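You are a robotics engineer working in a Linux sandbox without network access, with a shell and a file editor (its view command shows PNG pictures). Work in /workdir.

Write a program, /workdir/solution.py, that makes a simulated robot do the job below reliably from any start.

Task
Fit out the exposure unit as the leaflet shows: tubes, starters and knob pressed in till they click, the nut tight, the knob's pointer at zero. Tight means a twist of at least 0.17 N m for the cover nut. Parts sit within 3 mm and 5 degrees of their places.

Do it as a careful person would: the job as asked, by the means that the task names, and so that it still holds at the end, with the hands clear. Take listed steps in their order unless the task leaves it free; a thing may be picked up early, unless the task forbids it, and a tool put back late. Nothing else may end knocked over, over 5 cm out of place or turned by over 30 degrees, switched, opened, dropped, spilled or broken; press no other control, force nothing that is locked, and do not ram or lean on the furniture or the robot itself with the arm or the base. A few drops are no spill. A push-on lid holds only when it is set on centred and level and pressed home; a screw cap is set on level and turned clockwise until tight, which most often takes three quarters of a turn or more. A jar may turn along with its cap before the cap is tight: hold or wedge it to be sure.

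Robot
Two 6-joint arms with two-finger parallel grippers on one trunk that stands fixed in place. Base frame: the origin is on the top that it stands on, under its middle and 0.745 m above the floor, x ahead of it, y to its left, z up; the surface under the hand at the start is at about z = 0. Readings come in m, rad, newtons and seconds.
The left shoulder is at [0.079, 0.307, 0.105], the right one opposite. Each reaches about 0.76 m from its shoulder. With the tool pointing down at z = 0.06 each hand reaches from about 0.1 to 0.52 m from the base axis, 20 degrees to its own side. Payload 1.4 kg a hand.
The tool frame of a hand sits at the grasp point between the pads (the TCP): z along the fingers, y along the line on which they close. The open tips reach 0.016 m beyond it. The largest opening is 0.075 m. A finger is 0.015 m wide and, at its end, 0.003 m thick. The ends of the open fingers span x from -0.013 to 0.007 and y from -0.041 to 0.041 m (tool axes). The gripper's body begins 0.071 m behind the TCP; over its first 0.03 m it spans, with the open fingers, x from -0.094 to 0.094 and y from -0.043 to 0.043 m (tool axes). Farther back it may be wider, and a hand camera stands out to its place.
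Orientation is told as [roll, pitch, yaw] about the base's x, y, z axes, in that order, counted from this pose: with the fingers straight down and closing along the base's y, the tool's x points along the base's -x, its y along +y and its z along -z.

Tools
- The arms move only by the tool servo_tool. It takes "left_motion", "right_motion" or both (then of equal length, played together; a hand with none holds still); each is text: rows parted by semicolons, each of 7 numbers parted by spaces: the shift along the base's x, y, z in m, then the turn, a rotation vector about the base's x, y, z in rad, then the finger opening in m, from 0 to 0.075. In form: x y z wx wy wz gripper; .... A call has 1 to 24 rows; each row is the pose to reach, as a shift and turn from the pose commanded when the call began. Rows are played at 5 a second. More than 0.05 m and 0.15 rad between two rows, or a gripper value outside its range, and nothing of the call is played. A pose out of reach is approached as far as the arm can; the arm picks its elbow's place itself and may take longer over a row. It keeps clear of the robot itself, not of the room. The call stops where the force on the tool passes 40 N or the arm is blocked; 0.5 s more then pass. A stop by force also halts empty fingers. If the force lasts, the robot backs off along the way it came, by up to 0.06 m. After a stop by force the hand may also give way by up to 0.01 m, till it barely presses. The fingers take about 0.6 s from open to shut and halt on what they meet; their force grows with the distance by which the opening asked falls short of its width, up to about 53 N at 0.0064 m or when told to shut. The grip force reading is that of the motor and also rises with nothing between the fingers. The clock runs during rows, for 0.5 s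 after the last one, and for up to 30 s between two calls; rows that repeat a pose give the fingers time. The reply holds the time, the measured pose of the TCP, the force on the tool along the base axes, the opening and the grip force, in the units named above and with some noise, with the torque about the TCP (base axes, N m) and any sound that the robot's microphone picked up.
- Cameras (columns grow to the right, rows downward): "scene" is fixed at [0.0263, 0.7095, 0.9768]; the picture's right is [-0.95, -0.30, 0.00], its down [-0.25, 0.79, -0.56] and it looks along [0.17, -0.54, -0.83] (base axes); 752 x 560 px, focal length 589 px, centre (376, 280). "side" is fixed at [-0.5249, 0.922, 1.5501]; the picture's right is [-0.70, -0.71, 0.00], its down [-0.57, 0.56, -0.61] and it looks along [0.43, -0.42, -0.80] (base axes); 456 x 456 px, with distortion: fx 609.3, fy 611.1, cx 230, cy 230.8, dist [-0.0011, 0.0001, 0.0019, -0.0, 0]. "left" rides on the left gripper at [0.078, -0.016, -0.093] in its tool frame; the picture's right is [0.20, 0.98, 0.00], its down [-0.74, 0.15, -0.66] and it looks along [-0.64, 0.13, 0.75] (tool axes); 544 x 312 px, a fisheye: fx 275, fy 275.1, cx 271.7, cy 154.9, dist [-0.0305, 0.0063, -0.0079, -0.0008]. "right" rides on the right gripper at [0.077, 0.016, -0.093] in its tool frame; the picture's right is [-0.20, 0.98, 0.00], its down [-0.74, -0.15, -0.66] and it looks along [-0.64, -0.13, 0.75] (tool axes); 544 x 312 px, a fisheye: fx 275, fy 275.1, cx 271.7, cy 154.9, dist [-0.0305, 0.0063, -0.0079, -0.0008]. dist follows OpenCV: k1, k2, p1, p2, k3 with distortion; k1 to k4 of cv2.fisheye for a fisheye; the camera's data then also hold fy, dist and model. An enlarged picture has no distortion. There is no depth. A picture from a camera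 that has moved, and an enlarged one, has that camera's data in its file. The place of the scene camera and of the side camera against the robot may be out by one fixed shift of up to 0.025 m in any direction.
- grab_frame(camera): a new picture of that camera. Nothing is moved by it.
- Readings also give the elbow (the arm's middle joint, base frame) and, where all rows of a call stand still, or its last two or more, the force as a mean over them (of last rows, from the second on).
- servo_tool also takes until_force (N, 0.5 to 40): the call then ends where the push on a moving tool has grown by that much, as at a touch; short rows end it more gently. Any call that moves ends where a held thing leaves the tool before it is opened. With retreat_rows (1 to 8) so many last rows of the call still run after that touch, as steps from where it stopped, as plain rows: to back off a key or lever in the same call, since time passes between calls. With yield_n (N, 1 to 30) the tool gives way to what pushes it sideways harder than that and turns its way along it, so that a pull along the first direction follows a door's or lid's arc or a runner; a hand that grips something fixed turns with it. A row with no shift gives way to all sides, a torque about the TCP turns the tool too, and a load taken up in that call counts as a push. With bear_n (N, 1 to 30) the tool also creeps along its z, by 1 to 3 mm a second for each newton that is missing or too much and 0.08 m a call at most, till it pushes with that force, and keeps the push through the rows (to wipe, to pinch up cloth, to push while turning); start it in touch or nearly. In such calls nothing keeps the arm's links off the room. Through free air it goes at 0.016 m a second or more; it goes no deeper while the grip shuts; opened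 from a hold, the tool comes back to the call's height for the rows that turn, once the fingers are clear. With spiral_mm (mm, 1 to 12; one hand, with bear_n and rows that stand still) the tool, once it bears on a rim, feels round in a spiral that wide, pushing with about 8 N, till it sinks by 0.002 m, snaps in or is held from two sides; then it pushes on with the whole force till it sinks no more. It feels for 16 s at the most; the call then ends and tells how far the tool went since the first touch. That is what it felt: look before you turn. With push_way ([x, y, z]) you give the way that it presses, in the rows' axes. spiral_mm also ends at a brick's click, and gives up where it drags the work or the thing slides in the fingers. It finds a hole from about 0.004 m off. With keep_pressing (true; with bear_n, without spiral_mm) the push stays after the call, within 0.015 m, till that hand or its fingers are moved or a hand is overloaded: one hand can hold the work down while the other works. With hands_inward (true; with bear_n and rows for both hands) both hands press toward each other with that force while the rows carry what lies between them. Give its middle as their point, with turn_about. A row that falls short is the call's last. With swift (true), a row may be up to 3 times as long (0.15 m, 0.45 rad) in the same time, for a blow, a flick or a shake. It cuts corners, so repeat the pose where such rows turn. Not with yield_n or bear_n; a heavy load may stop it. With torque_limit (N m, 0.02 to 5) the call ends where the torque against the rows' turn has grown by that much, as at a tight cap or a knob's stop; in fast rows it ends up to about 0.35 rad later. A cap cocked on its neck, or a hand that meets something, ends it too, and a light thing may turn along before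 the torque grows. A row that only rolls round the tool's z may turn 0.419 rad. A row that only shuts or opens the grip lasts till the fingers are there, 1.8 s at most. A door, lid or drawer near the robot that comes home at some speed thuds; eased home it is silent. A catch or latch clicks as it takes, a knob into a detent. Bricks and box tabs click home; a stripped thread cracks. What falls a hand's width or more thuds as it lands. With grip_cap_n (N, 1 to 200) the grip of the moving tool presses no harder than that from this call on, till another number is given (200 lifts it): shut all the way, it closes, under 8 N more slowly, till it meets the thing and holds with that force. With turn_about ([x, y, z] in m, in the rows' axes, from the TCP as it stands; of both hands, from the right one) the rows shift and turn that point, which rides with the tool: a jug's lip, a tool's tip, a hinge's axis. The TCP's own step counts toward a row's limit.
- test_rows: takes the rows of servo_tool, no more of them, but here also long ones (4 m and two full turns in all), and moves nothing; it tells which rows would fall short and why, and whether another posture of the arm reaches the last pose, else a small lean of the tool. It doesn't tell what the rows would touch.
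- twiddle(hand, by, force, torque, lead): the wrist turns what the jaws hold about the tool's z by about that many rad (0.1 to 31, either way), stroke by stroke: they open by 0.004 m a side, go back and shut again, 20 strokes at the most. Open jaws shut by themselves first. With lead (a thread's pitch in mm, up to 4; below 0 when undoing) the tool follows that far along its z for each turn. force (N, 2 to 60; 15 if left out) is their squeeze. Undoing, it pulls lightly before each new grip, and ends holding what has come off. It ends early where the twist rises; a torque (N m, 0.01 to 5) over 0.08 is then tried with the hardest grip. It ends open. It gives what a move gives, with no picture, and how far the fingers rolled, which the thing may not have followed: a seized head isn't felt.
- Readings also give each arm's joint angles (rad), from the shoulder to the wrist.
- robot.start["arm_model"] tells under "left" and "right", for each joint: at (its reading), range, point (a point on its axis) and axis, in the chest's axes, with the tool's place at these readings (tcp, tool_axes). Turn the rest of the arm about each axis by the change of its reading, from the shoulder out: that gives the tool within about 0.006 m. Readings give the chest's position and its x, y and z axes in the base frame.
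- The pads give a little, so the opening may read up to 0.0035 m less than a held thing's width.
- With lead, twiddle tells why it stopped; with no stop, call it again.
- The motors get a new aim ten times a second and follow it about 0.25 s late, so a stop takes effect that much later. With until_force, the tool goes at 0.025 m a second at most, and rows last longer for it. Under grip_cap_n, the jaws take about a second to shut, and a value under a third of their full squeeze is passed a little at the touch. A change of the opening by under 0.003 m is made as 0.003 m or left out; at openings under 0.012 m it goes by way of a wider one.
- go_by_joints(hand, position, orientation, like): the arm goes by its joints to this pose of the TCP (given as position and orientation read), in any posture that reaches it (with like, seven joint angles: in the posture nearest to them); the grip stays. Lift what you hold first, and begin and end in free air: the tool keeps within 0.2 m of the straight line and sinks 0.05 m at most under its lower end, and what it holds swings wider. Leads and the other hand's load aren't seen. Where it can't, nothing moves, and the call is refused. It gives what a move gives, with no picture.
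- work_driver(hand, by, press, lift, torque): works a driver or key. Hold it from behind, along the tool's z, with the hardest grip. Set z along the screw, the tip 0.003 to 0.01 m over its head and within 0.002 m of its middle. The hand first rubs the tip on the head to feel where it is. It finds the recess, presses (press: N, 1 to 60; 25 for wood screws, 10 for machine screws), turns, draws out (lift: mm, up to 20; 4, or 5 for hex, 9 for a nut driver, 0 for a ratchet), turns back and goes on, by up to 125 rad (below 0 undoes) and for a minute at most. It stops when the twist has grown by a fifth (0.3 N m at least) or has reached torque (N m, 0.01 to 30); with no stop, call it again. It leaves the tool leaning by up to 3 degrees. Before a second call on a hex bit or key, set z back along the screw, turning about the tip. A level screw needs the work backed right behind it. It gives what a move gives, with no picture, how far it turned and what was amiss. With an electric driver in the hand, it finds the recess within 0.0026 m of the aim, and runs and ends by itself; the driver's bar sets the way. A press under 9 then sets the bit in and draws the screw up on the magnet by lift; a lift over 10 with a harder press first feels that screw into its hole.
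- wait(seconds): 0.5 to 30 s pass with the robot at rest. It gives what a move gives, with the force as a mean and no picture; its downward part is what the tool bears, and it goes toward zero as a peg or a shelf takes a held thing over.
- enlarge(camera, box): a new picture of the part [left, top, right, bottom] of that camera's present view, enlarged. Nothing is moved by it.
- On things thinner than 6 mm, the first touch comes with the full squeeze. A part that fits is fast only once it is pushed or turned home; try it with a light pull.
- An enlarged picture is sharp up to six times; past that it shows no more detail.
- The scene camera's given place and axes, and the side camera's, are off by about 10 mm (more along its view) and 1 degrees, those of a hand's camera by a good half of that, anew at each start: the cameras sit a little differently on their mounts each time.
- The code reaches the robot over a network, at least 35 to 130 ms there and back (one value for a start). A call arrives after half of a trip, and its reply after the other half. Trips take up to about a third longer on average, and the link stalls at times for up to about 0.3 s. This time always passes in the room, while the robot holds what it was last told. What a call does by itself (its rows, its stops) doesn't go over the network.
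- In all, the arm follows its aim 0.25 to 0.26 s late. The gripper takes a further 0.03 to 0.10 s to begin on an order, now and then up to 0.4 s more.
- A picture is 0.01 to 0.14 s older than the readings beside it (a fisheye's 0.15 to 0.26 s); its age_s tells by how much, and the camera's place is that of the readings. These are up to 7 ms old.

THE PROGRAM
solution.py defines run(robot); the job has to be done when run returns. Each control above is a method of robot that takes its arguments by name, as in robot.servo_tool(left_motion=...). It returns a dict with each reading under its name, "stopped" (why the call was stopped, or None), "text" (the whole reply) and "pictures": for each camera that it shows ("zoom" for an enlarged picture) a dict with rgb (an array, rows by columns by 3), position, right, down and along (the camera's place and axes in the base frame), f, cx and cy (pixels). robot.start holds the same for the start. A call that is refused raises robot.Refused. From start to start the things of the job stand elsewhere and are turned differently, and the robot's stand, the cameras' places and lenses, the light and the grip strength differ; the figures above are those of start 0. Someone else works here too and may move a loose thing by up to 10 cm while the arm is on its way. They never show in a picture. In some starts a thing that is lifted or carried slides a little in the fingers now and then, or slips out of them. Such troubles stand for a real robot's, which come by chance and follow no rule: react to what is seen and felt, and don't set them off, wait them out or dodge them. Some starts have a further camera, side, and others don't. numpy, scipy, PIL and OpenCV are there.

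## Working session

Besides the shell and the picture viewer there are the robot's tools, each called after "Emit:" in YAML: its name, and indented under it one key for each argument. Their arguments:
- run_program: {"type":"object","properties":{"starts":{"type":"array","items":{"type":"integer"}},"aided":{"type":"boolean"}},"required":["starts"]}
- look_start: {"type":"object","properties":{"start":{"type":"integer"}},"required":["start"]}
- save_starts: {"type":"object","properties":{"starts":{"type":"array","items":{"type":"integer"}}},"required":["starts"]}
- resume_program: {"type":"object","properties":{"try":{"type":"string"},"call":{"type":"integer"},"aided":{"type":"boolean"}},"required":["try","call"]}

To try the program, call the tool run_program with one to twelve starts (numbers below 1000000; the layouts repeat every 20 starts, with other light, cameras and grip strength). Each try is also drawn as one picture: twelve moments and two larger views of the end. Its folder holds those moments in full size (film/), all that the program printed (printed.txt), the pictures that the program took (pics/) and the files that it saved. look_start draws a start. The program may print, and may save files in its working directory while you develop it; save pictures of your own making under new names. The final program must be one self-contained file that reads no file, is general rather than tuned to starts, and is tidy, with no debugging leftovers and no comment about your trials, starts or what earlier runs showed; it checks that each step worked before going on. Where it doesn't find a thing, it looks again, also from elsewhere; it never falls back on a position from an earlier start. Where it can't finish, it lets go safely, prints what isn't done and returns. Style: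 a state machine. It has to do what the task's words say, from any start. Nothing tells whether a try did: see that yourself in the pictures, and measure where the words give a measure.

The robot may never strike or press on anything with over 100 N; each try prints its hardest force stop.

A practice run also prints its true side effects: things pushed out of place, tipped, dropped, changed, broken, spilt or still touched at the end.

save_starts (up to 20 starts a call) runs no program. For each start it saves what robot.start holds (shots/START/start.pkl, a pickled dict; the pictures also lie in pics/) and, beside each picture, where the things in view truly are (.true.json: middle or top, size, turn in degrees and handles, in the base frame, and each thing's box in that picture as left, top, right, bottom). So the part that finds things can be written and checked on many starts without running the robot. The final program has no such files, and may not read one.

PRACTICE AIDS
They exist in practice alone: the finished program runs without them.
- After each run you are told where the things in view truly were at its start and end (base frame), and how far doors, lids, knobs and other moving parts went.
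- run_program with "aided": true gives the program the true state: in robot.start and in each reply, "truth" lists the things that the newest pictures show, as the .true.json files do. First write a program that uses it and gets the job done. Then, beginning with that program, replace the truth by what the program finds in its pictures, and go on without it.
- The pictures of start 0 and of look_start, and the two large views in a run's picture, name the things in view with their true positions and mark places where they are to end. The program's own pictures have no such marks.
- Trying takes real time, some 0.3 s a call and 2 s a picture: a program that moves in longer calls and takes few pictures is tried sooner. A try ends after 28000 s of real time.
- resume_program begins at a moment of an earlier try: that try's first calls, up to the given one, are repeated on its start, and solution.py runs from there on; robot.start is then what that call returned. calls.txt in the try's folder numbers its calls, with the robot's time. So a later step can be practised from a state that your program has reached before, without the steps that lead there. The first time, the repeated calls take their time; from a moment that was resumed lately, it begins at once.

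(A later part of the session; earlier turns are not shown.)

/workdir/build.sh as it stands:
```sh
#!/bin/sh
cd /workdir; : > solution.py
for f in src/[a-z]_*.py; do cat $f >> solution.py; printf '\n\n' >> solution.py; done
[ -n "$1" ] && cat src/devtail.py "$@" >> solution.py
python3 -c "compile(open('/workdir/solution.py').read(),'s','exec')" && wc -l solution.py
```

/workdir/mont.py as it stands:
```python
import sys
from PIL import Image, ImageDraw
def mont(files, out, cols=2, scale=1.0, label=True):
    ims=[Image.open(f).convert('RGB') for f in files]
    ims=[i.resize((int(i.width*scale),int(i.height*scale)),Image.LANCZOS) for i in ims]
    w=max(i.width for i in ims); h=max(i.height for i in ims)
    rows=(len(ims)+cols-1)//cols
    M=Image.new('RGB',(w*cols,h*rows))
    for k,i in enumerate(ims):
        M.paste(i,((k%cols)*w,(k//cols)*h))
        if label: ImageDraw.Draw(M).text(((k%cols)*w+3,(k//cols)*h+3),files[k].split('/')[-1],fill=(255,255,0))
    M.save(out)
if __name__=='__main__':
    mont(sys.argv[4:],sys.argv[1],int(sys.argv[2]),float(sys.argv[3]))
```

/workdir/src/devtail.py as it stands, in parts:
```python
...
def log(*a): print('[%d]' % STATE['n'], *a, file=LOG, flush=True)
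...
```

View /workdir/runs/008_start9/film.png

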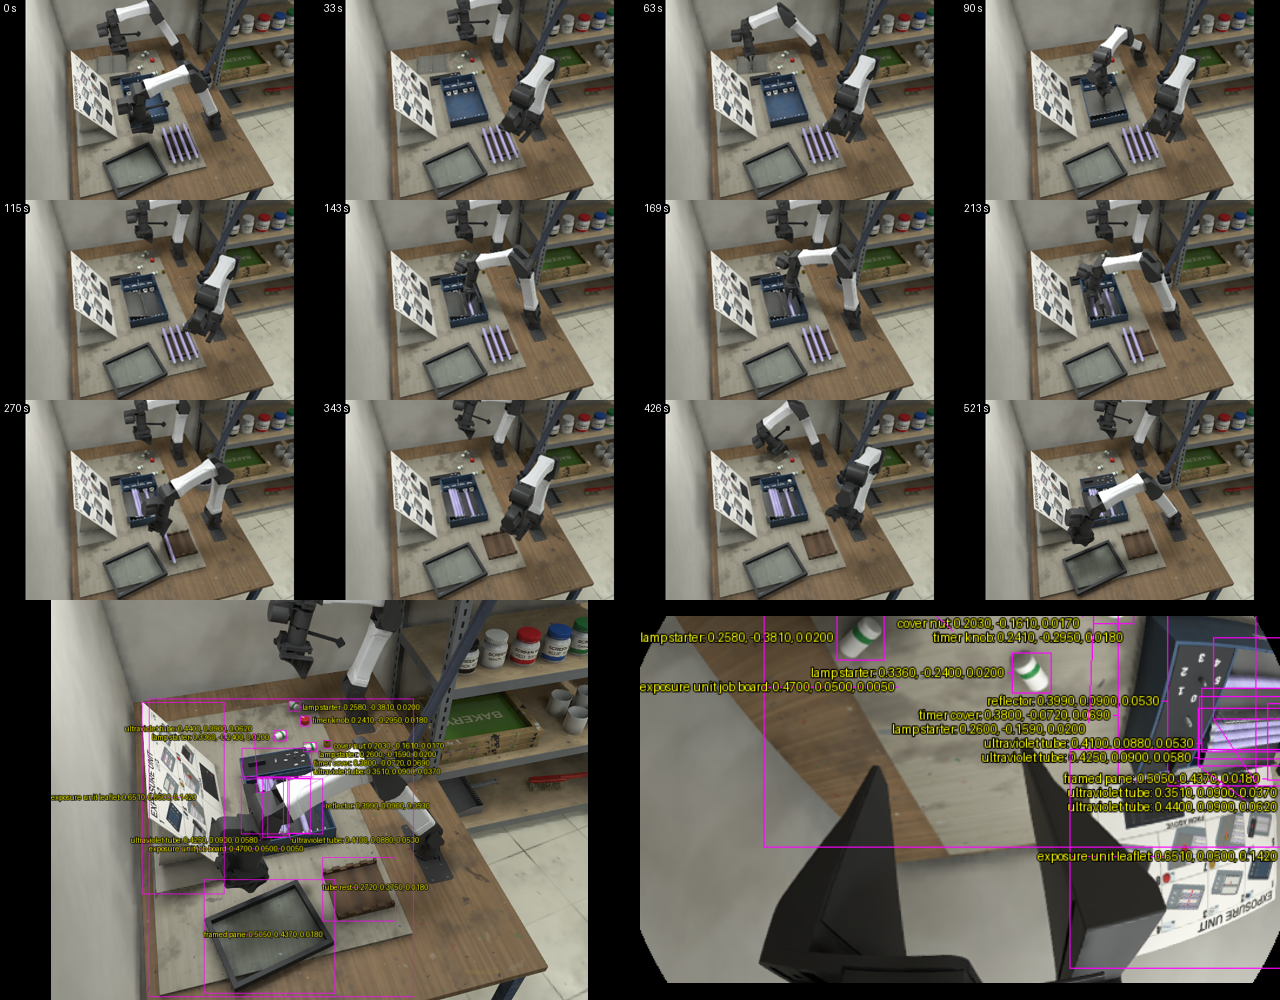

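```bash
cd /workdir && sed -n '96,$p' runs/008_start9/log.txt | grep -v 'None \["\(left\|right\) joints allow[^"]*"\]$' | awk '/MOVE tube/{n++} n<2 || /MOVE (st|ti|nu|kn|pa)/{p=1} /MOVE tube/&&n>=2{p=0} p' | sed 's/prior.*post/post/' | cut -c1-190
```

```text
[66]  down (3.6 2.4 34.4)(1.6 -3.6 -0.1) [-1.8  0.3 14.3]
[67]   fit f0067_027_unit sup 0.73 n 138 moved (-0.5 -2.4 -1.2)(-0.6 -0.1 0.2) post (0.4 0.7 0.3)(0.1 0.2 0.2) 0.2s
[67]   fit f0067_028_reflector sup 0.67 n 276 moved (0.7 -0.3 -0.7)(-1.9 -3.5 -0.7) post (0.2 0.2 0.2)(0.2 0.1 0.1) 0.9s
[67]  off (5.0 3.9 35.3)(0.2 -7.0 -0.9) truth-est (2.0 -1.9 1.7) yaw -91.0 tilt 7
[68]   fingers right (np.float64(0.0156),) width 0.0161 0.0 moved (-0.7 0.5 -3.2)(0.8 1.3 -0.1)
[69]   slide right (0.0 0.0 40.0)(0.0 0.0 0.0) left (-1.2 -0.6 23.1)(1.8 -1.5 -0.1) F [-3.5 -4.2 -2.3]
[70]   fit f0070_029_reflector sup 0.26 n 270 moved (0.8 0.6 1.2)(2.5 1.4 2.5) post (0.3 1.6 0.6)(0.6 0.4 0.3) 0.1s
[70]  RESULT reflector (0.0 0.0 0.0)(0.0 0.0 0.0) truth-est (5.0 -0.0 37.0) yaw -89.0 tilt 17
[70] MOVE tube left cost 0.3 (-164.0 325.0 19.0) -> (-29.0 41.0 27.0) grip (8.9 0.0 1.3) z [ 0.148  -0.1392 -0.9791] x [ 0.0208  0.9903 -0.1376] True
[73]   fingers left (np.float64(0.027),) width 0.0266 0.2 moved (1.1 0.5 -0.2)(0.4 -0.1 0.5)
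[74]   fit f0074_030_tube sup 0.91 n 157 moved (-4.1 -1.8 3.1)(-0.5 0.2 -0.4) post (0.1 2.0 0.7)(0.7 1.1 0.1) 0.9s
[75]   slide left (-7.9 -1.7 -28.7)(-1.5 0.2 0.9) left (-1.4 -1.0 -1.1)(-0.7 0.0 0.7) F [0.7 0.4 1.6]
[76]   fit f0076_031_tube sup 0.91 n 170 moved (0.7 0.3 0.3)(0.6 -0.1 0.0) post (0.0 1.8 0.5)(0.5 1.1 0.1) 0.6s
[77]   slide left (-0.7 -0.8 -20.9)(-0.1 -0.0 0.8) left (0.1 0.6 3.6)(1.0 -1.2 0.0) F [0.3 0.9 2.2]
[79]   home left (0.3 0.8 3.7)(1.0 -1.2 0.0) -> (0.4 -0.1 0.2)(0.4 -0.1 0.3) in 2
[80]   fingers left (0,) width 0.0143 50.1 moved (-0.2 -0.0 -0.1)(-0.1 -0.1 0.3)
[81]   slide left (0.0 0.0 20.0)(0.0 0.0 0.0) left (-0.4 -0.5 0.0)(-0.3 0.0 0.0) F [ 0.4 -0.4 -1.2]
[82]   fit f0082_032_tube sup 0.90 n 92 moved (0.3 -0.2 -0.4)(-0.2 -0.6 0.1) post (0.1 1.1 0.4)(0.4 1.2 0.1) 0.1s
[87]   fit f0087_033_unit sup 0.50 n 382 moved (2.4 -1.1 0.4)(-0.1 -0.3 -0.1) post (0.2 0.6 0.3)(0.1 0.2 0.1) 0.2s
[88]   fit f0088_034_unit sup 0.15 n 375 moved (0.1 0.1 0.0)(0.0 0.0 0.0) post (0.2 0.6 0.3)(0.1 0.2 0.1) 0.3s
[88]   fit f0088_035_tube sup 0.95 n 100 moved (0.1 0.1 -0.0)(0.0 -0.1 -0.0) post (0.2 1.1 0.4)(0.4 1.2 0.2) 0.1s
[88]  off (-0.4 0.4 36.1)(-0.2 0.0 0.3) truth-est (3.4 -3.4 -1.1) yaw 90.0 tilt 19
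[89]   slide left (0.4 -0.4 -19.6)(0.2 -0.0 -0.3) left (-0.4 -1.3 2.8)(-0.2 0.2 0.0) F [0.3 0.5 0.6]
[90]   fit f0090_036_unit sup 0.36 n 215 moved (-1.8 0.7 -0.8)(0.1 0.4 -0.1) post (0.3 0.6 0.2)(0.1 0.1 0.2) 0.3s
[90]   fit f0090_037_tube sup 0.92 n 99 moved (0.0 0.1 -0.0)(-0.0 -0.0 -0.0) post (0.2 1.1 0.4)(0.4 1.2 0.2) 0.0s
[90]  off (0.4 1.4 13.7)(0.2 -0.0 -0.0) truth-est (2.6 -2.4 -1.7) yaw 90.0 tilt 19
[96]   home left (-0.4 -1.4 1.8)(-0.2 -0.0 0.0) -> (0.2 -0.1 -0.0)(0.2 0.0 0.1) in 6
[97]   fit f0097_038_unit sup 0.37 n 231 moved (-2.1 0.5 -0.6)(0.1 0.3 -0.2) post (0.3 0.6 0.3)(0.1 0.1 0.2) 0.3s
[97]   fit f0097_039_tube sup 0.93 n 99 moved (0.0 0.1 -0.0)(-0.0 -0.0 0.0) post (0.2 1.1 0.4)(0.4 1.2 0.2) 0.1s
[97]  off (-0.2 0.2 15.5)(-0.2 -0.0 -0.1) truth-est (2.2 -2.2 -2.5) yaw 90.0 tilt 19
[97]   home left (0.2 -0.2 -0.0)(0.2 -0.0 0.1) -> (0.2 -0.2 -0.0)(0.2 -0.0 0.1) in 0
[98]   fit f0098_040_unit sup 0.37 n 229 moved (-1.7 0.3 -0.3)(0.1 0.2 -0.2) post (0.3 0.6 0.3)(0.1 0.1 0.2) 0.2s
[98]   fit f0098_041_tube sup 0.93 n 99 moved (0.0 0.1 -0.0)(-0.0 0.0 -0.0) post (0.2 1.1 0.4)(0.4 1.2 0.2) 0.1s
[98]  off (-0.2 0.3 15.5)(-0.3 -0.0 -0.2) truth-est (2.2 -2.3 -2.5) yaw 90.0 tilt 19
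[99]   slide left (0.2 -0.4 -15.5)(0.3 0.0 0.2) left (2.1 -2.3 -4.0)(-0.7 -0.4 -0.1) F [-0.5 -0.2  8. ]
[99]  down (-2.1 2.4 4.0)(0.7 -0.0 0.1) [-0.5 -0.2  8. ]
[100]  push (4.0) (-2.2 2.2 3.7)(0.7 -0.0 0.1) F [ 0.2 -0.1 11.2] lag [ 0.0051  0.0294  0.0336 -0.0521  0.0073  0.01  ]
[101]  push (8.0) (-2.1 2.2 3.6)(0.8 -0.0 0.3) F [-2.  -0.3 12. ] lag [ 0.0036  0.0345  0.0425 -0.0651  0.0032  0.007 ]
[102]  push (12.0) (-2.4 2.0 3.6)(0.9 0.0 0.3) F [-1.2  0.8 13.5] lag [ 0.0002  0.0472  0.0401 -0.0671 -0.0044  0.0041]
[103]  push (16.0) (-1.9 2.4 3.3)(0.9 -0.0 0.4) F [-3.2  0.5 15.8] lag [ 0.0007  0.0527  0.048  -0.079  -0.006   0.0028]
[104]  push (20.0) (-2.2 2.0 3.1)(0.9 0.0 0.4) F [-3.3 -0.1 17.5] lag [-0.002   0.0627  0.0495 -0.0853 -0.011   0.0006]
[105]  push (24.0) (-2.2 1.9 2.8)(0.9 -0.0 0.3) F [-4.1  0.3 19.1] lag [-0.0035  0.0717  0.0523 -0.0932 -0.0141  0.0013]
[106]  push (28.0) (-2.2 1.8 2.7)(1.1 0.0 0.3) F [-6.   1.1 21.2] lag [-0.0057  0.0794  0.057  -0.1032 -0.0193 -0.0002]
[107]   TEXT servo_tool {} None ["left joints allow a turn about the tool's z of: [1.047, -3.142]", 'heard: snap']
[107]  push (32.0) (-2.1 1.9 2.1)(1.1 0.0 0.3) F [-4.8  1.3 23.2] lag [-0.0056  0.0857  0.0629 -0.1147 -0.0199 -0.0001]
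[108]  push (36.0) (-2.3 1.6 1.9)(1.1 0.0 0.3) F [-6.8  0.  27. ] lag [-0.0078  0.0956  0.0648 -0.122  -0.0242 -0.0019]
[109]  push (40.0) (-2.7 1.6 0.7)(1.1 0.0 0.2) F [-6.9  2.3 27. ] lag [-0.0089  0.103   0.0666 -0.1304 -0.0265 -0.0027]
[110]  push (44.0) (-3.3 1.3 -1.5)(1.4 0.0 0.2) F [-8.   2.  27.3] lag [-0.0112  0.1057  0.0705 -0.1397 -0.03   -0.0042]
[111]  push (48.0) (-3.4 1.6 -1.9)(1.4 0.0 0.2) F [-9.8  1.8 29.5] lag [-0.0112  0.1142  0.0744 -0.1513 -0.0306 -0.0042]
[112]   fit f0112_042_unit sup 0.14 n 222 moved (-0.2 0.3 -0.2)(0.1 0.1 -0.1) post (0.5 0.1 0.3)(0.2 0.2 0.2) 0.3s
[112]   fit f0112_043_tube sup 0.84 n 87 moved (-0.0 0.0 0.1)(-0.1 0.0 -0.0) post (0.2 1.1 0.4)(0.4 1.2 0.2) 0.1s
[112]  off (-3.5 1.6 -1.8)(1.3 0.0 0.2) truth-est (4.5 -2.6 3.8) yaw 90.0 tilt 21
[113]  relax (-2.1 1.6 3.1)(1.5 -0.0 0.2) F [-4.4  2.4  4.1]
[114]   fit f0114_044_unit sup 0.41 n 211 moved (-1.7 0.3 -0.7)(0.2 0.3 -0.3) post (0.3 0.1 0.2)(0.1 0.1 0.1) 0.3s
[114]   fit f0114_045_tube sup 0.89 n 89 moved (-0.0 -0.1 0.1)(-0.6 -0.0 -0.0) post (0.2 1.1 0.4)(0.4 1.2 0.2) 0.1s
[114]  off (-2.1 1.5 3.3)(0.9 0.0 0.1) truth-est (3.1 -2.5 -2.3) yaw 90.0 tilt 21
[115]   TEXT servo_tool {} None ["left joints allow a turn about the tool's z of: [1.047, -3.142]", 'heard: pop']
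[115]   fingers left (np.float64(0.027),) width 0.0273 0.0 moved (-2.3 0.3 -1.0)(-0.1 0.8 0.1)
[116]   slide left (0.0 0.0 40.0)(0.0 0.0 0.0) left (-0.8 -1.4 1.7)(-0.1 -0.0 -0.2) F [-0.4  0.5 -1.6]
[117]   fit f0117_046_tube sup 0.89 n 124 moved (-2.1 0.0 3.7)(1.5 0.0 0.4) post (0.2 2.0 0.8)(0.6 2.0 0.2) 0.6s
[117]  RESULT tube (-1.9 -0.1 3.4)(1.5 0.0 0.4) truth-est (-0.0 -1.0 1.0) yaw 90.0 tilt 17
[214] MOVE starter left cost 10.5 (-120.0 -211.0 11.0) -> (-167.8 75.0 20.1) grip (-10.1 0.0 14.3) z [ 0.7271  0.0788 -0.682 ] x [0.678  0.0735 0.7314] False
[215]   TEXT servo_tool {} None ["right joints allow a turn about the tool's z of: [2.269, -2.269]", 'stops so far: 3']
[216]   TEXT servo_tool {} None ["left joints allow a turn about the tool's z of: [1.745, -2.269]", 'stops so far: 3']
[217]   TEXT servo_tool {} None ["left joints allow a turn about the tool's z of: [1.745, -2.269]", 'stops so far: 3']
[218]   TEXT servo_tool {} None ["left joints allow a turn about the tool's z of: [1.745, -2.269]", 'stops so far: 3']
[218]   fingers left (np.float64(0.033),) width 0.0334 0.1 moved (1.3 -2.9 1.6)(-0.9 -0.6 -0.0)
[219]   fit f0219_071_starter sup 0.18 n 166 moved (2.6 -10.3 3.1)(-0.3 0.1 0.7) post (0.2 0.8 0.7)(0.9 1.0 0.5) 0.7s
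[219] TROUBLE the starter is not where it was
[220]   TEXT servo_tool {} None ["left joints allow a turn about the tool's z of: [1.745, -2.269]", 'stops so far: 3']
[220]   fingers left (0.045399999999999996,) width 0.0453 0.1 moved (1.3 0.5 0.1)(0.1 -0.2 0.2)
[221]   TEXT servo_tool {} None ["left joints allow a turn about the tool's z of: [1.745, -2.269]", 'stops so far: 3']
[222]   TEXT servo_tool {} None ["right joints allow a turn about the tool's z of: [1.396, -0.698]", 'stops so far: 3']
[222]   fingers right (0.0641,) width 0.0640 0.1 moved (-1.1 1.4 -0.6)(0.2 0.4 0.1)
[223]   TEXT servo_tool {} None ["right joints allow a turn about the tool's z of: [2.269, -0.175]", 'stops so far: 3']
[223] MOVE starter right cost 11.3 (-43.0 -291.0 11.0) -> (133.0 -410.0 10.7) grip (11.0 0.0 10.4) z [ 0.0137  0.0321 -0.9994] x [0.3933 0.9187 0.0349] False
[224]   TEXT servo_tool {} None ['left hand out of reach, approached as far as the arm can: row 22 (row 22: joint 4 at its end (1 is at the shoulder); short by 0.008 m and 0.035 rad)', "left
[225]   TEXT servo_tool {} None ["right joints allow a turn about the tool's z of: [3.84, -0.349]", 'stops so far: 3']
[226]   TEXT servo_tool {} None ["right joints allow a turn about the tool's z of: [3.84, -0.349]", 'stops so far: 3']
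[226]   fingers right (np.float64(0.033),) width 0.0330 0.0 moved (0.4 0.0 -0.0)(-0.1 -0.1 0.5)
[227]   fit f0227_072_starter sup 0.19 n 173 moved (4.3 7.2 -0.5)(0.1 -0.2 -0.8) post (0.1 0.3 0.6)(0.7 1.0 0.6) 0.9s
[227] TROUBLE the starter is not where it was
[228]   TEXT servo_tool {} None ["left joints allow a turn about the tool's z of: [0.698, -0.698]", 'stops so far: 3']
[228]   fingers left (0.057300000000000004,) width 0.0574 0.1 moved (-0.6 -1.0 -0.7)(-0.1 0.3 0.4)
[229]   TEXT servo_tool {} None ["left joints allow a turn about the tool's z of: [2.269, -2.269]", 'stops so far: 3']
[230]   TEXT servo_tool {} None ["right joints allow a turn about the tool's z of: [3.84, -0.349]", 'stops so far: 3']
[230]   fingers right (0.045,) width 0.0451 0.0 moved (-0.2 0.1 -0.4)(-0.0 -0.0 0.1)
[231]   TEXT servo_tool {} None ["right joints allow a turn about the tool's z of: [3.84, -0.349]", 'stops so far: 3']
[231] MOVE starter right cost 0.1 (-85.0 -383.0 18.0) -> (-69.0 -122.0 25.5) grip (-1.3 0.0 18.9) z [ 0.1392  0.     -0.9903] x [-0.9903  0.     -0.1392] True
[232]   TEXT servo_tool {} None ['left hand out of reach, approached as far as the arm can: row 4 (row 4: joint 4 at its end (1 is at the shoulder); short by 0.005 m and 0.035 rad)', "left j
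[233]   TEXT servo_tool {} None ["right joints allow a turn about the tool's z of: [2.094, -2.269]", 'stops so far: 3']
[234]   TEXT servo_tool {} None ["right joints allow a turn about the tool's z of: [2.094, -2.269]", 'stops so far: 3']
[234]   fingers right (np.float64(0.033),) width 0.0330 0.0 moved (0.8 -0.7 -0.3)(-0.0 -0.3 -0.3)
[235]   fit f0235_073_starter sup 0.70 n 171 moved (0.2 -2.2 -0.4)(-0.8 -0.5 0.0) post (0.2 0.1 0.3)(0.2 0.3 4.0) 0.7s
[236]   TEXT servo_tool {} None ["right joints allow a turn about the tool's z of: [2.094, -2.269]", 'stops so far: 3']
[236]   slide right (-0.4 -6.2 -28.8)(-1.4 0.6 -0.9) left (0.5 -0.3 2.2)(-0.3 0.0 0.0) F [0.  0.  1.5]
[237]   fit f0237_074_starter sup 0.58 n 181 moved (0.5 -0.3 0.2)(0.4 0.4 -0.0) post (0.2 0.1 0.3)(0.3 0.4 2.0) 0.8s
[238]   TEXT servo_tool {} None ["right joints allow a turn about the tool's z of: [2.094, -2.269]", 'stops so far: 3']
[238]   slide right (1.1 -0.7 -17.6)(0.1 0.4 0.0) left (-0.8 0.7 1.4)(0.2 -0.0 0.0) F [0.6 0.4 0.8]
[239]   TEXT servo_tool {} None ["right joints allow a turn about the tool's z of: [2.094, -2.269]", 'stops so far: 3']
[240]   TEXT servo_tool {} None ["right joints allow a turn about the tool's z of: [2.094, -2.269]", 'stops so far: 3']
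[241]   TEXT servo_tool {} None ["right joints allow a turn about the tool's z of: [2.094, -2.269]", 'stops so far: 3']
[241]   home right (-0.7 0.8 1.4)(0.2 -0.0 0.0) -> (0.6 -0.3 0.3)(0.4 -0.3 -0.2) in 3
[242]   TEXT servo_tool {} None ["right joints allow a turn about the tool's z of: [2.094, -2.269]", 'stops so far: 3']
[242]   fingers right (0,) width 0.0198 50.2 moved (0.2 0.0 0.3)(-0.1 -0.2 0.0)
[243]   TEXT servo_tool {} None ["right joints allow a turn about the tool's z of: [2.094, -2.269]", 'stops so far: 3']
[243]   slide right (0.0 0.0 20.0)(0.0 0.0 0.0) left (-0.4 -0.3 -1.1)(0.0 0.3 -0.0) F [-0.4 -0.7 -1.4]
[244]   fit f0244_075_starter sup 0.51 n 106 moved (-1.1 0.2 0.6)(0.7 0.7 -0.8) post (0.3 0.2 0.4)(0.3 0.5 2.9) 0.4s
[245]   TEXT servo_tool {} None ["right joints allow a turn about the tool's z of: [2.094, -2.269]", 'stops so far: 3']
[246]   TEXT servo_tool {} None ["right joints allow a turn about the tool's z of: [1.222, -2.967]", 'stops so far: 3']
[247]   TEXT servo_tool {} None ["right joints allow a turn about the tool's z of: [1.222, -2.967]", 'stops so far: 3']
[248]   fit f0248_076_unit sup 0.54 n 612 moved (2.3 1.5 1.1)(0.3 -0.2 -0.2) post (0.4 0.2 0.4)(0.1 0.2 0.1) 0.2s
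[249]   fit f0249_077_unit sup 0.07 n 697 moved (0.0 0.0 -0.0)(-0.0 0.0 0.0) post (0.4 0.2 0.4)(0.1 0.1 0.1) 0.3s
[249]   fit f0249_078_starter sup 0.66 n 92 moved (1.0 -0.4 -0.1)(-1.1 -3.0 0.3) post (0.2 0.1 0.3)(0.3 0.3 3.0) 0.0s
[249]  off (0.6 -3.0 43.3)(-1.9 -2.6 0.0) truth-est (1.4 2.0 2.2) yaw -75.0 tilt 1
[250]   TEXT servo_tool {} None ["right joints allow a turn about the tool's z of: [1.222, -2.967]", 'stops so far: 3']
[250]   slide right (0.2 2.4 -31.2)(1.9 2.6 -0.0) left (0.1 -0.6 0.7)(0.1 0.2 0.2) F [-0.2  1.1  1.4]
[251]   fit f0251_079_unit sup 0.65 n 501 moved (-1.3 -0.9 -0.9)(0.0 0.3 -0.2) post (0.2 0.1 0.3)(0.1 0.1 0.1) 0.2s
[251]   fit f0251_080_starter sup 0.61 n 64 moved (-0.6 0.2 0.3)(0.5 1.0 0.0) post (0.3 0.1 0.4)(0.3 0.5 2.9) 0.1s
[251]  off (0.8 1.5 12.3)(0.3 0.5 -0.0) truth-est (1.2 0.5 1.2) yaw -75.0 tilt 2
[252]   TEXT servo_tool {} None ["right joints allow a turn about the tool's z of: [1.396, -2.793]", 'stops so far: 3']
[253]   TEXT servo_tool {} None ["right joints allow a turn about the tool's z of: [1.396, -2.793]", 'stops so far: 3']
[254]   TEXT servo_tool {} None ["right joints allow a turn about the tool's z of: [1.396, -2.793]", 'stops so far: 3']
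[254]   home right (-0.9 -1.5 -1.3)(-0.3 -0.5 0.0) -> (0.3 -0.2 1.1)(-0.5 -1.4 -2.7) in 3
[255]   fit f0255_081_unit sup 0.64 n 510 moved (-0.1 -0.9 0.3)(-0.1 0.0 -0.0) post (0.2 0.1 0.2)(0.1 0.1 0.1) 0.2s
[255]   fit f0255_082_starter sup 0.62 n 59 moved (-0.1 0.0 0.1)(0.1 0.2 0.0) post (0.3 0.1 0.4)(0.4 0.5 2.9) 0.0s
[255]  off (-0.2 0.9 9.5)(0.7 1.6 -0.0) truth-est (0.2 0.1 1.0) yaw -72.0 tilt 3
[256]   TEXT servo_tool {} None ["right joints allow a turn about the tool's z of: [1.396, -2.793]", 'stops so far: 3']
[257]   TEXT servo_tool {} None ["right joints allow a turn about the tool's z of: [1.396, -2.793]", 'stops so far: 3']
[258]   TEXT servo_tool {} None ["right joints allow a turn about the tool's z of: [1.396, -2.793]", 'stops so far: 3']
[259]   TEXT servo_tool {} None ["right joints allow a turn about the tool's z of: [1.396, -2.793]", 'stops so far: 3']
[260]   TEXT servo_tool {} None ["right joints allow a turn about the tool's z of: [1.396, -2.793]", 'stops so far: 3']
[261]   TEXT servo_tool {} None ["right joints allow a turn about the tool's z of: [1.396, -2.793]", 'stops so far: 3']
[261]   home right (0.3 -0.9 1.5)(-0.7 -1.6 0.0) -> (-0.4 0.0 -0.8)(-1.4 -1.5 -1.3) in 6
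[262]   fit f0262_083_unit sup 0.65 n 514 moved (0.1 -0.0 0.5)(0.0 -0.0 -0.0) post (0.2 0.1 0.2)(0.1 0.1 0.1) 0.3s
[262]   fit f0262_084_starter sup 0.63 n 63 moved (-0.0 -0.0 0.1)(0.0 0.1 -0.0) post (0.3 0.1 0.4)(0.3 0.5 2.9) 0.1s
[262]  off (0.3 -0.0 11.4)(1.4 1.6 -0.0) truth-est (0.7 0.0 1.1) yaw -71.0 tilt 3
< truncated lines 138-167 >
...0 tilt 1
[277]   TEXT servo_tool {} None ["right joints allow a turn about the tool's z of: [1.396, -2.793]", 'stops so far: 3']
[277]  relax (0.1 -0.1 -1.5)(0.3 -0.8 0.0) F [-3.3 -2.7  1.4]
[278]   fit f0278_087_unit sup 0.66 n 404 moved (-1.0 0.1 -0.4)(0.0 0.3 -0.0) post (0.2 0.1 0.2)(0.1 0.1 0.1) 0.2s
[278]   fit f0278_088_starter sup 0.45 n 31 moved (-0.5 -0.1 0.3)(-0.5 1.6 0.2) post (0.7 0.4 0.5)(1.1 0.9 2.9) 0.0s
[278]  off (0.4 -0.3 -1.0)(-0.2 0.5 0.0) truth-est (0.6 0.3 1.5) yaw -71.0 tilt 1
[279]   TEXT servo_tool {} None ["right joints allow a turn about the tool's z of: [1.396, -2.793]", 'stops so far: 3']
[279]   fingers right (np.float64(0.033),) width 0.0328 0.1 moved (-0.0 -0.2 -2.4)(-0.5 0.1 -0.2)
[280]   TEXT servo_tool {} None ["right joints allow a turn about the tool's z of: [1.396, -2.793]", 'stops so far: 3']
[280]   slide right (0.0 0.0 40.0)(0.0 0.0 0.0) left (0.4 0.4 2.4)(0.3 -0.2 -0.1) F [ 0.4  0.2 -2.3]
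[281]   fit f0281_089_starter sup 0.61 n 131 moved (-0.3 -0.3 -1.2)(-0.0 0.4 0.0) post (0.2 0.1 0.3)(0.2 0.5 2.0) 0.4s
[281]  RESULT starter (-0.2 -0.3 -1.1)(-0.0 0.4 0.0) truth-est (1.0 0.0 0.5) yaw -71.0 tilt 0
[281] MOVE starter right cost 7.4 (-120.0 -430.0 11.0) -> (-155.2 -72.0 18.7) grip (-9.5 0.0 15.5) z [ 0.7431  0.2926 -0.6018] x [-0.56   -0.2205 -0.7986] False
[282]   TEXT servo_tool {} None ["right joints allow a turn about the tool's z of: [1.396, -2.793]", 'stops so far: 3']
[283]   TEXT servo_tool {} None ["right joints allow a turn about the tool's z of: [2.618, -1.571]", 'stops so far: 3']
[284]   TEXT servo_tool {} None ["right joints allow a turn about the tool's z of: [2.618, -1.571]", 'stops so far: 3']
[284]   fingers right (np.float64(0.033),) width 0.0328 0.0 moved (0.1 -0.2 0.1)(-0.0 0.1 0.4)
[285]   fit f0285_090_starter sup 0.31 n 139 moved (6.5 -8.1 -2.1)(0.1 -1.0 -0.0) post (0.1 0.1 0.6)(1.0 0.9 0.5) 0.7s
[285] TROUBLE the starter is not where it was
[286]   TEXT servo_tool {} None ["left joints allow a turn about the tool's z of: [0.524, -0.698]", 'stops so far: 3']
[286]   fingers left (0.0694,) width 0.0693 0.0 moved (-2.7 -2.3 -2.6)(-1.2 0.9 -0.0)
[287]   TEXT servo_tool {} None ["left joints allow a turn about the tool's z of: [2.269, -2.269]", 'stops so far: 3']
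[288]   TEXT servo_tool {} None ["right joints allow a turn about the tool's z of: [2.618, -1.571]", 'stops so far: 3']
[288]   fingers right (0.044800000000000006,) width 0.0449 0.0 moved (-0.4 -0.1 -0.5)(-0.0 0.2 -0.1)
[289]   TEXT servo_tool {} None ["right joints allow a turn about the tool's z of: [2.618, -1.571]", 'stops so far: 3']
[289] MOVE timer cover right cost 0.7 (60.0 -217.0 13.0) -> (0.0 -122.0 60.0) grip (35.5 0.0 13.7) z [ 0.2756  0.     -0.9613] x [-0.9613  0.     -0.2756] True
[290]   TEXT servo_tool {} None ['left hand out of reach, approached as far as the arm can: row 4 (row 4: joint 4 at its end (1 is at the shoulder); short by 0.005 m and 0.052 rad)', "left j
[291]   TEXT servo_tool {} None ["right joints allow a turn about the tool's z of: [1.745, -2.443]", 'stops so far: 3']
[292]   TEXT servo_tool {} None ["right joints allow a turn about the tool's z of: [1.745, -2.443]", 'stops so far: 3']
[293]   TEXT servo_tool {} None ["right joints allow a turn about the tool's z of: [1.745, -2.443]", 'stops so far: 3']
[293]   fingers right (np.float64(0.0206),) width 0.0209 0.1 moved (1.3 0.3 0.1)(0.2 -0.3 -0.1)
[294]   fit f0294_091_timercover sup 0.70 n 190 moved (0.1 -1.2 -0.9)(-0.4 0.4 -0.1) post (0.3 0.2 0.3)(0.4 0.3 0.1) 0.7s
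[295]   TEXT servo_tool {} None ["right joints allow a turn about the tool's z of: [1.745, -2.443]", 'stops so far: 3']
[295]   slide right (-1.5 0.8 -29.8)(-0.6 0.1 0.6) left (-1.1 1.3 0.9)(-0.1 -0.3 0.7) F [0.  0.4 1.1]
[296]   fit f0296_092_timercover sup 0.74 n 152 moved (0.8 1.5 -0.6)(0.4 -0.3 -0.1) post (0.4 0.1 0.3)(0.5 0.2 0.1) 0.1s
[297]   TEXT servo_tool {} None ["right joints allow a turn about the tool's z of: [1.745, -2.443]", 'stops so far: 3']
[297]   slide right (-0.4 2.6 -19.5)(0.3 -0.6 0.5) left (-0.1 0.1 -0.1)(0.1 0.0 -0.2) F [0.4 0.  1.1]
[297]   home right (-0.1 0.1 -0.1)(0.1 0.0 -0.2) -> (-0.1 0.1 -0.1)(0.1 0.0 -0.2) in 0
[298]   TEXT servo_tool {} None ["right joints allow a turn about the tool's z of: [1.745, -2.443]", 'stops so far: 3']
[298]   fingers right (0,) width 0.0095 50.5 moved (0.5 0.6 -0.2)(-0.0 -0.1 0.0)
[299]   TEXT servo_tool {} None ["right joints allow a turn about the tool's z of: [1.745, -2.443]", 'stops so far: 3']
[299]   slide right (0.0 0.0 20.0)(0.0 0.0 0.0) left (-0.1 0.0 6.4)(0.2 -0.5 -0.1) F [-1.2  0.5 -3. ]
[300]   fit f0300_093_timercover sup 0.71 n 134 moved (-1.5 -0.1 0.1)(-0.1 0.4 0.1) post (0.4 0.1 0.2)(0.4 0.2 0.1) 0.1s
[301]   TEXT servo_tool {} None ["right joints allow a turn about the tool's z of: [1.745, -2.443]", 'stops so far: 3']
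[302]   TEXT servo_tool {} None ["right joints allow a turn about the tool's z of: [1.396, -2.793]", 'stops so far: 3']
[303]   TEXT servo_tool {} None ["right joints allow a turn about the tool's z of: [1.396, -2.793]", 'stops so far: 3']
[304]   fit f0304_094_unit sup 0.40 n 198 moved (4.4 2.0 1.9)(0.4 -0.6 -0.3) post (0.5 0.3 0.5)(0.1 0.1 0.2) 0.1s
[305]   fit f0305_095_unit sup 0.62 n 161 moved (0.1 -1.0 -0.4)(-0.1 0.0 -0.1) post (0.4 0.2 0.4)(0.1 0.1 0.2) 0.1s
[305]   fit f0305_096_timercover sup 0.73 n 141 moved (-0.5 -0.1 -0.1)(0.1 -0.1 0.1) post (0.3 0.1 0.2)(0.4 0.2 0.1) 0.1s
[305]  off (-0.1 -1.7 29.7)(-0.2 0.2 -0.8) truth-est (1.1 -0.3 0.3) yaw -91.0 tilt 0
[306]   TEXT servo_tool {} None ["right joints allow a turn about the tool's z of: [1.396, -2.793]", 'stops so far: 3']
[306]   slide right (0.1 2.2 -6.5)(0.2 -0.2 0.8) left (-1.6 0.9 -0.9)(-0.3 0.4 0.6) F [ 4.   3.1 -0.2]
[307]   fit f0307_097_unit sup 0.63 n 161 moved (1.5 1.0 0.6)(0.2 -0.2 -0.1) post (0.4 0.2 0.4)(0.1 0.1 0.1) 0.1s
[307]   fit f0307_098_timercover sup 0.73 n 138 moved (-0.2 0.0 0.0)(-0.0 0.0 -0.0) post (0.3 0.1 0.2)(0.4 0.2 0.1) 0.1s
[307]  off (0.6 -1.2 23.4)(0.1 -0.1 -0.5) truth-est (1.4 0.2 0.6) yaw -91.0 tilt 1
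[308]   TEXT servo_tool {} None ["right joints allow a turn about the tool's z of: [1.396, -2.793]", 'stops so far: 3']
[309]   TEXT servo_tool {} None ["right joints allow a turn about the tool's z of: [1.396, -2.793]", 'stops so far: 3']
[310]   TEXT servo_tool {} None ["right joints allow a turn about the tool's z of: [1.396, -2.793]", 'stops so far: 3']
[311]   TEXT servo_tool {} None ["right joints allow a turn about the tool's z of: [1.396, -2.793]", 'stops so far: 3']
[312]   TEXT servo_tool {} None ["right joints allow a turn about the tool's z of: [1.396, -2.793]", 'stops so far: 3']
[313]   TEXT servo_tool {} None ["right joints allow a turn about the tool's z of: [1.396, -2.793]", 'stops so far: 3']
[314]   TEXT servo_tool {} None ["right joints allow a turn about the tool's z of: [1.396, -2.793]", 'stops so far: 3']
[315]   TEXT servo_tool {} None ["right joints allow a turn about the tool's z of: [1.396, -2.793]", 'stops so far: 3']
[315]   home right (-0.6 1.2 -1.4)(-0.1 0.1 0.5) -> (-0.5 0.1 6.0)(0.6 -0.3 0.4) in 8
[316]   fit f0316_099_unit sup 0.61 n 172 moved (-0.1 -0.2 -0.4)(-0.0 0.0 -0.0) post (0.3 0.2 0.4)(0.1 0.1 0.1) 0.2s
[316]   fit f0316_100_timercover sup 0.76 n 141 moved (0.0 0.1 -0.0)(-0.0 -0.0 0.0) post (0.3 0.1 0.2)(0.4 0.2 0.1) 0.1s
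[316]  off (0.6 0.0 16.2)(-0.6 0.2 -0.4) truth-est (0.4 -0.0 -0.2) yaw -90.0 tilt 0
[317]   TEXT servo_tool {} None ["right joints allow a turn about the tool's z of: [1.396, -2.793]", 'stops so far: 3']
[318]   TEXT servo_tool {} None ["right joints allow a turn about the tool's z of: [1.396, -2.793]", 'stops so far: 3']
[319]   TEXT servo_tool {} None ["right joints allow a turn about the tool's z of: [1.396, -2.793]", 'stops so far: 3']
[320]   TEXT servo_tool {} None ["right joints allow a turn about the tool's z of: [1.396, -2.793]", 'stops so far: 3']
[321]   TEXT servo_tool {} None ["right joints allow a turn about the tool's z of: [1.396, -2.793]", 'stops so far: 3']
[322]   TEXT servo_tool {} None ["right joints allow a turn about the tool's z of: [1.396, -2.793]", 'stops so far: 3']
[323]   TEXT servo_tool {} None ["right joints allow a turn about the tool's z of: [1.396, -2.793]", 'stops so far: 3']
[324]   TEXT servo_tool {} None ["right joints allow a turn about the tool's z of: [1.396, -2.793]", 'stops so far: 3']
[324]   home right (-0.6 0.1 5.8)(0.6 -0.2 0.4) -> (0.5 0.2 0.6)(0.2 0.4 0.3) in 8
[325]   fit f0325_101_unit sup 0.62 n 166 moved (-0.1 -0.0 -0.1)(-0.0 0.0 0.0) post (0.3 0.2 0.4)(0.1 0.1 0.1) 0.1s
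[325]   fit f0325_102_timercover sup 0.73 n 140 moved (-0.1 0.0 -0.1)(-0.1 -0.0 -0.0) post (0.3 0.1 0.2)(0.4 0.2 0.1) 0.0s
[325]  off (-0.6 -0.2 21.4)(-0.3 -0.4 -0.3) truth-est (0.6 -0.8 0.6) yaw -90.0 tilt 1
[326]   TEXT servo_tool {} None ["right joints allow a turn about the tool's z of: [1.396, -2.793]", 'stops so far: 3']
[326]   slide right (0.7 0.3 -21.7)(0.3 0.4 0.3) left (0.6 2.4 -15.1)(-0.8 0.0 0.4) F [ 2.3 -0.5 12.4]
[326]  down (-0.6 -1.9 15.1)(0.8 -0.0 -0.4) [ 2.3 -0.5 12.4]
[327]   fit f0327_103_unit sup 0.58 n 171 moved (-0.2 -1.0 -0.9)(-0.2 0.1 -0.0) post (0.3 0.2 0.4)(0.1 0.1 0.1) 0.1s
[327]   fit f0327_104_timercover sup 0.76 n 141 moved (-0.1 -0.0 2.0)(0.0 2.5 0.1) post (0.3 0.1 0.2)(0.4 0.2 0.1) 0.1s
[327]  off (-0.6 -1.2 17.6)(0.9 2.4 -0.3) truth-est (0.6 -0.8 1.4) yaw -90.0 tilt 3
[328]   TEXT servo_tool {} None ["right joints allow a turn about the tool's z of: [1.396, -2.793]", 'stops so far: 3']
[328]   fingers right (np.float64(0.0206),) width 0.0205 0.2 moved (1.5 -0.1 -16.9)(0.0 0.7 -0.1)
[329]   TEXT servo_tool {} None ["right joints allow a turn about the tool's z of: [1.396, -2.793]", 'stops so far: 3']
[329]   slide right (0.0 0.0 40.0)(0.0 0.0 0.0) left (-1.1 -0.5 5.4)(-0.3 0.5 0.0) F [-2.6 -1.7 -1.9]
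[330]   fit f0330_105_timercover sup 0.64 n 176 moved (-1.7 -0.6 2.3)(-2.1 0.4 -0.2) post (0.3 0.1 0.3)(0.4 0.3 0.1) 0.1s
[330]  RESULT timer cover (-1.5 -0.5 2.2)(-2.1 0.4 -0.2) truth-est (0.0 0.0 0.0) yaw -90.0 tilt 0
[330] TROUBLE no way was found to grip the nut
[331]   TEXT servo_tool {} None ["left joints allow a turn about the tool's z of: [0.524, -0.698]", 'stops so far: 3']
[331]   fingers left (0.075,) width 0.0750 0.0 moved (-2.7 -1.7 -2.5)(-0.9 0.7 0.3)
[332]   TEXT servo_tool {} None ["left joints allow a turn about the tool's z of: [2.269, -2.269]", 'stops so far: 3']
[333]   TEXT servo_tool {} None ["right joints allow a turn about the tool's z of: [1.396, -2.793]", 'stops so far: 3']
[333]   fingers right (0.0325,) width 0.0326 0.2 moved (0.4 -0.4 0.1)(0.0 0.1 -0.0)
[334]   TEXT servo_tool {} None ["right joints allow a turn about the tool's z of: [1.396, -2.793]", 'stops so far: 3']
[334] TROUBLE no way was found to grip the knob
[335]   TEXT servo_tool {} None ["left joints allow a turn about the tool's z of: [2.269, -2.269]", 'stops so far: 3']
[335]   fingers left (0.075,) width 0.0750 0.1 moved (0.4 0.5 1.2)(0.1 -0.3 0.1)
[336]   TEXT servo_tool {} None ["left joints allow a turn about the tool's z of: [2.269, -2.443]", 'stops so far: 3']
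[337]   TEXT servo_tool {} None ["right joints allow a turn about the tool's z of: [1.396, -2.793]", 'stops so far: 3']
[337]   fingers right (0.0446,) width 0.0444 0.0 moved (-0.7 -0.9 -0.5)(-0.3 0.4 0.0)
[338]   TEXT servo_tool {} None ["right joints allow a turn about the tool's z of: [1.396, -2.793]", 'stops so far: 3']
[338] MOVE pane left cost 1.3 (126.0 401.0 9.0) -> (0.0 41.0 61.0) grip (89.0 -4.1 12.1) z [-0.     -0.4067 -0.9135] x [ 0.      0.9135 -0.4067] True
[339]   TEXT servo_tool {} None ["right joints allow a turn about the tool's z of: [2.269, -2.269]", 'stops so far: 3']
[340]   TEXT servo_tool {} None ["left joints allow a turn about the tool's z of: [2.094, -1.92]", 'stops so far: 3']
[341]   TEXT servo_tool {} None ["left joints allow a turn about the tool's z of: [2.094, -1.92]", 'stops so far: 3']
[341]   fingers left (np.float64(0.024),) width 0.0240 0.1 moved (3.5 0.4 3.7)(0.2 -0.8 0.1)
[342]   fit f0342_106_pane sup 0.77 n 173 moved (-0.1 0.5 -0.0)(0.1 0.2 -0.6) post (0.2 0.3 0.5)(0.3 0.3 0.2) 0.0s
[343]   TEXT servo_tool {} None ["left joints allow a turn about the tool's z of: [2.094, -2.094]", 'stops so far: 3']
[343]   slide left (-9.9 0.3 -30.9)(-0.1 1.8 -0.1) left (-3.4 -6.4 -5.9)(-0.5 0.9 0.1) F [-0.4 -0.5  1.7]
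[344]   fit f0344_107_pane sup 0.78 n 158 moved (-0.5 0.3 -0.3)(-0.0 0.0 0.0) post (0.2 0.2 0.4)(0.2 0.2 0.2) 0.1s
[345]   TEXT servo_tool {} None ["left joints allow a turn about the tool's z of: [2.094, -1.92]", 'stops so far: 3']
[345]   slide left (-3.8 -6.1 -26.2)(-0.5 0.9 0.1) left (-0.8 -4.4 -1.9)(-0.5 0.4 0.0) F [0.1 0.2 1.5]
[346]   TEXT servo_tool {} None ["left joints allow a turn about the tool's z of: [2.094, -1.92]", 'stops so far: 3']
[347]   TEXT servo_tool {} None ["left joints allow a turn about the tool's z of: [2.094, -1.92]", 'stops so far: 3']
[348]   TEXT servo_tool {} None ["left joints allow a turn about the tool's z of: [2.269, -1.92]", 'stops so far: 3']
[349]   TEXT servo_tool {} None ["left joints allow a turn about the tool's z of: [2.269, -1.92]", 'stops so far: 3']
[350]   TEXT servo_tool {} None ["left joints allow a turn about the tool's z of: [2.269, -1.92]", 'stops so far: 3']
[351]   TEXT servo_tool {} None ["left joints allow a turn about the tool's z of: [2.269, -1.92]", 'stops so far: 3']
[352]   TEXT servo_tool {} None ["left joints allow a turn about the tool's z of: [2.269, -1.92]", 'stops so far: 3']
[353]   TEXT servo_tool {} None ["left joints allow a turn about the tool's z of: [2.269, -1.92]", 'stops so far: 3']
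[353]   home left (-0.8 -4.5 -2.0)(-0.5 0.4 0.0) -> (-2.1 -2.0 -1.3)(0.3 0.8 -0.2) in 8
[354]   TEXT servo_tool {} None ["left joints allow a turn about the tool's z of: [2.269, -1.92]", 'stops so far: 3']
[354]   fingers left (0,) width 0.0117 50.0 moved (-0.7 -4.0 0.2)(-0.8 0.2 -0.4)
[355]   TEXT servo_tool {} None ["left joints allow a turn about the tool's z of: [2.094, -1.92]", 'stops so far: 3']
[355]   slide left (0.0 0.0 20.0)(0.0 0.0 0.0) left (-0.5 9.7 7.8)(3.1 -0.3 0.6) F [-0.4  0.1 -2.6]
[356]   fit f0356_108_pane sup 0.73 n 234 moved (0.3 0.4 1.0)(1.1 -0.2 -0.1) post (0.2 0.1 0.2)(0.1 0.1 0.1) 0.5s
[356] TROUBLE the left arm has no free way
[357]   TEXT servo_tool {} None ["left joints allow a turn about the tool's z of: [2.094, -1.92]", 'stops so far: 3']
[357]   fingers left (0.0237,) width 0.0235 0.1 moved (0.6 -4.7 2.6)(-1.2 -0.1 -0.5)
[358]   TEXT servo_tool {} None ["left joints allow a turn about the tool's z of: [2.094, -1.92]", 'stops so far: 3']
[359]   TEXT servo_tool {} None ["right joints allow a turn about the tool's z of: [2.269, -2.269]", 'stops so far: 3']
[359]   fingers right (0.056400000000000006,) width 0.0565 0.1 moved (-0.9 -0.4 -1.1)(0.4 0.2 0.2)
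[360]   TEXT servo_tool {} None ["right joints allow a turn about the tool's z of: [2.269, -2.269]", 'stops so far: 3']
```

```bash
cd /workdir
grep -E "^\[(26[3-9]|27[0-7]|14[0-9])\]" runs/008_start9/log.txt | sed 's/"[a-z]* joints allow[^"]*",\? \?//; s/prior.*post/post/' | grep -v "None \[\('stops so far: .'\)\?\]" | cut -c1-170 | tail -32; python3 mont.py pics/m.png 4 0.7 runs/008_start9/f00{44,45,47,56,65}_*unit.jpg runs/008_start9/f024{8,9}_*unit.jpg runs/008_start9/f0255*starter.jpg
```

```text
[145]   TEXT servo_tool {} stopped in row 3 (left hand): the arm was blocked (hand on something outside); the commanded pose is now the measured one ['stops so far: 1', '
[145] TROUBLE the left arm was stopped: stopped in row 3 (left hand): the arm was blocked (hand on something outside); the commanded pose is now the measured one
[146]   fingers left (0.0263,) width 0.0264 0.1 moved (-2.8 0.9 -0.3)(0.0 0.8 0.1)
[148]   fingers right (0.0281,) width 0.0282 0.0 moved (-2.6 -1.7 -1.4)(-0.2 0.5 -0.9)
[149] MOVE tube left cost 0.3 (-92.0 325.0 19.0) -> (67.0 41.0 27.0) grip (8.9 0.0 1.3) z [ 0.148  -0.1392 -0.9791] x [ 0.0208  0.9903 -0.1376] True
[263]   slide right (-0.9 0.5 -11.5)(-1.4 -1.6 0.0) left (-0.3 -0.4 -1.7)(-0.4 -0.0 0.1) F [0.5 0.4 0.8]
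[263]  down (0.3 0.5 1.7)(0.4 0.0 0.0) [0.5 0.4 0.8]
[264]  push (4.0) (0.1 0.3 -0.1)(0.2 0.0 0.0) F [-0.3 -0.7  4.8] lag [ 0.008   0.0233  0.0195 -0.025   0.0172  0.014 ]
[265]  push (8.0) (0.1 0.6 -0.3)(0.3 -0.0 -0.0) F [1.  0.4 7.6] lag [ 0.0076  0.0269  0.03   -0.0392  0.0171  0.0135]
[266]  push (12.0) (-0.1 0.7 -0.5)(0.4 0.0 -0.0) F [-0.1  0.4 11.3] lag [ 0.0079  0.0323  0.0384 -0.0516  0.0191  0.0159]
[267]  push (16.0) (-0.1 0.9 -0.8)(0.4 -0.1 -0.0) F [ 0.5  0.5 14.3] lag [ 0.0071  0.0381  0.0462 -0.0638  0.0173  0.0134]
[268]  push (20.0) (-0.1 0.8 -1.5)(0.6 -0.1 -0.0) F [ 0.8 -0.5 15.4] lag [ 0.008   0.0454  0.0506 -0.0728  0.0192  0.0145]
[269]   TEXT servo_tool {} None ['heard: snap', 'stops so far: 3']
[269]  push (24.0) (-0.3 0.7 -2.6)(0.6 -0.3 -0.0) F [ 0.2 -0.6 17.9] lag [ 0.0072  0.0518  0.0544 -0.0815  0.0179  0.0139]
[270]  push (28.0) (-0.3 0.6 -2.9)(0.6 -0.3 -0.0) F [ 0.9 -1.3 18.4] lag [ 0.0074  0.0572  0.0627 -0.0952  0.0179  0.0141]
[271]  push (32.0) (-0.4 0.5 -3.2)(0.7 -0.5 -0.0) F [ 0.3 -0.5 21.7] lag [ 0.0069  0.0671  0.0657 -0.1036  0.0169  0.0142]
[272]  push (36.0) (-0.3 0.4 -3.2)(0.8 -0.5 -0.0) F [ 0.6 -0.6 24. ] lag [ 0.0076  0.075   0.072  -0.1158  0.018   0.0151]
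[273]  push (40.0) (-0.4 0.5 -3.7)(0.9 -0.8 0.0) F [-1.4 -0.8 25.1] lag [ 0.0069  0.0848  0.0742 -0.1235  0.017   0.015 ]
[274]  push (44.0) (-1.3 -0.1 -4.7)(0.9 -0.6 -0.0) F [-1.5 -1.6 27.3] lag [ 0.0071  0.0925  0.0764 -0.135   0.0183  0.0149]
[275]  push (48.0) (-2.0 -0.4 -5.5)(0.9 -0.8 -0.0) F [-0.9 -2.  29.4] lag [ 0.0061  0.1022  0.0774 -0.1441  0.0169  0.0143]
[276]   fit f0276_085_unit sup 0.25 n 389 moved (-1.8 -1.2 -1.5)(-0.3 0.3 0.1) post (0.4 0.2 0.3)(0.1 0.1 0.2) 0.3s
[276]   fit f0276_086_starter sup 0.74 n 12 moved (0.3 -0.1 -0.0)(-0.4 -0.4 0.2) post (0.8 0.4 0.6)(1.2 1.3 3.0) 0.0s
[276]  off (-1.7 -0.5 -5.6)(0.5 -1.1 -0.0) truth-est (2.7 0.5 6.1) yaw -71.0 tilt 1
[277]  relax (0.1 -0.1 -1.5)(0.3 -0.8 0.0) F [-3.3 -2.7  1.4]
```

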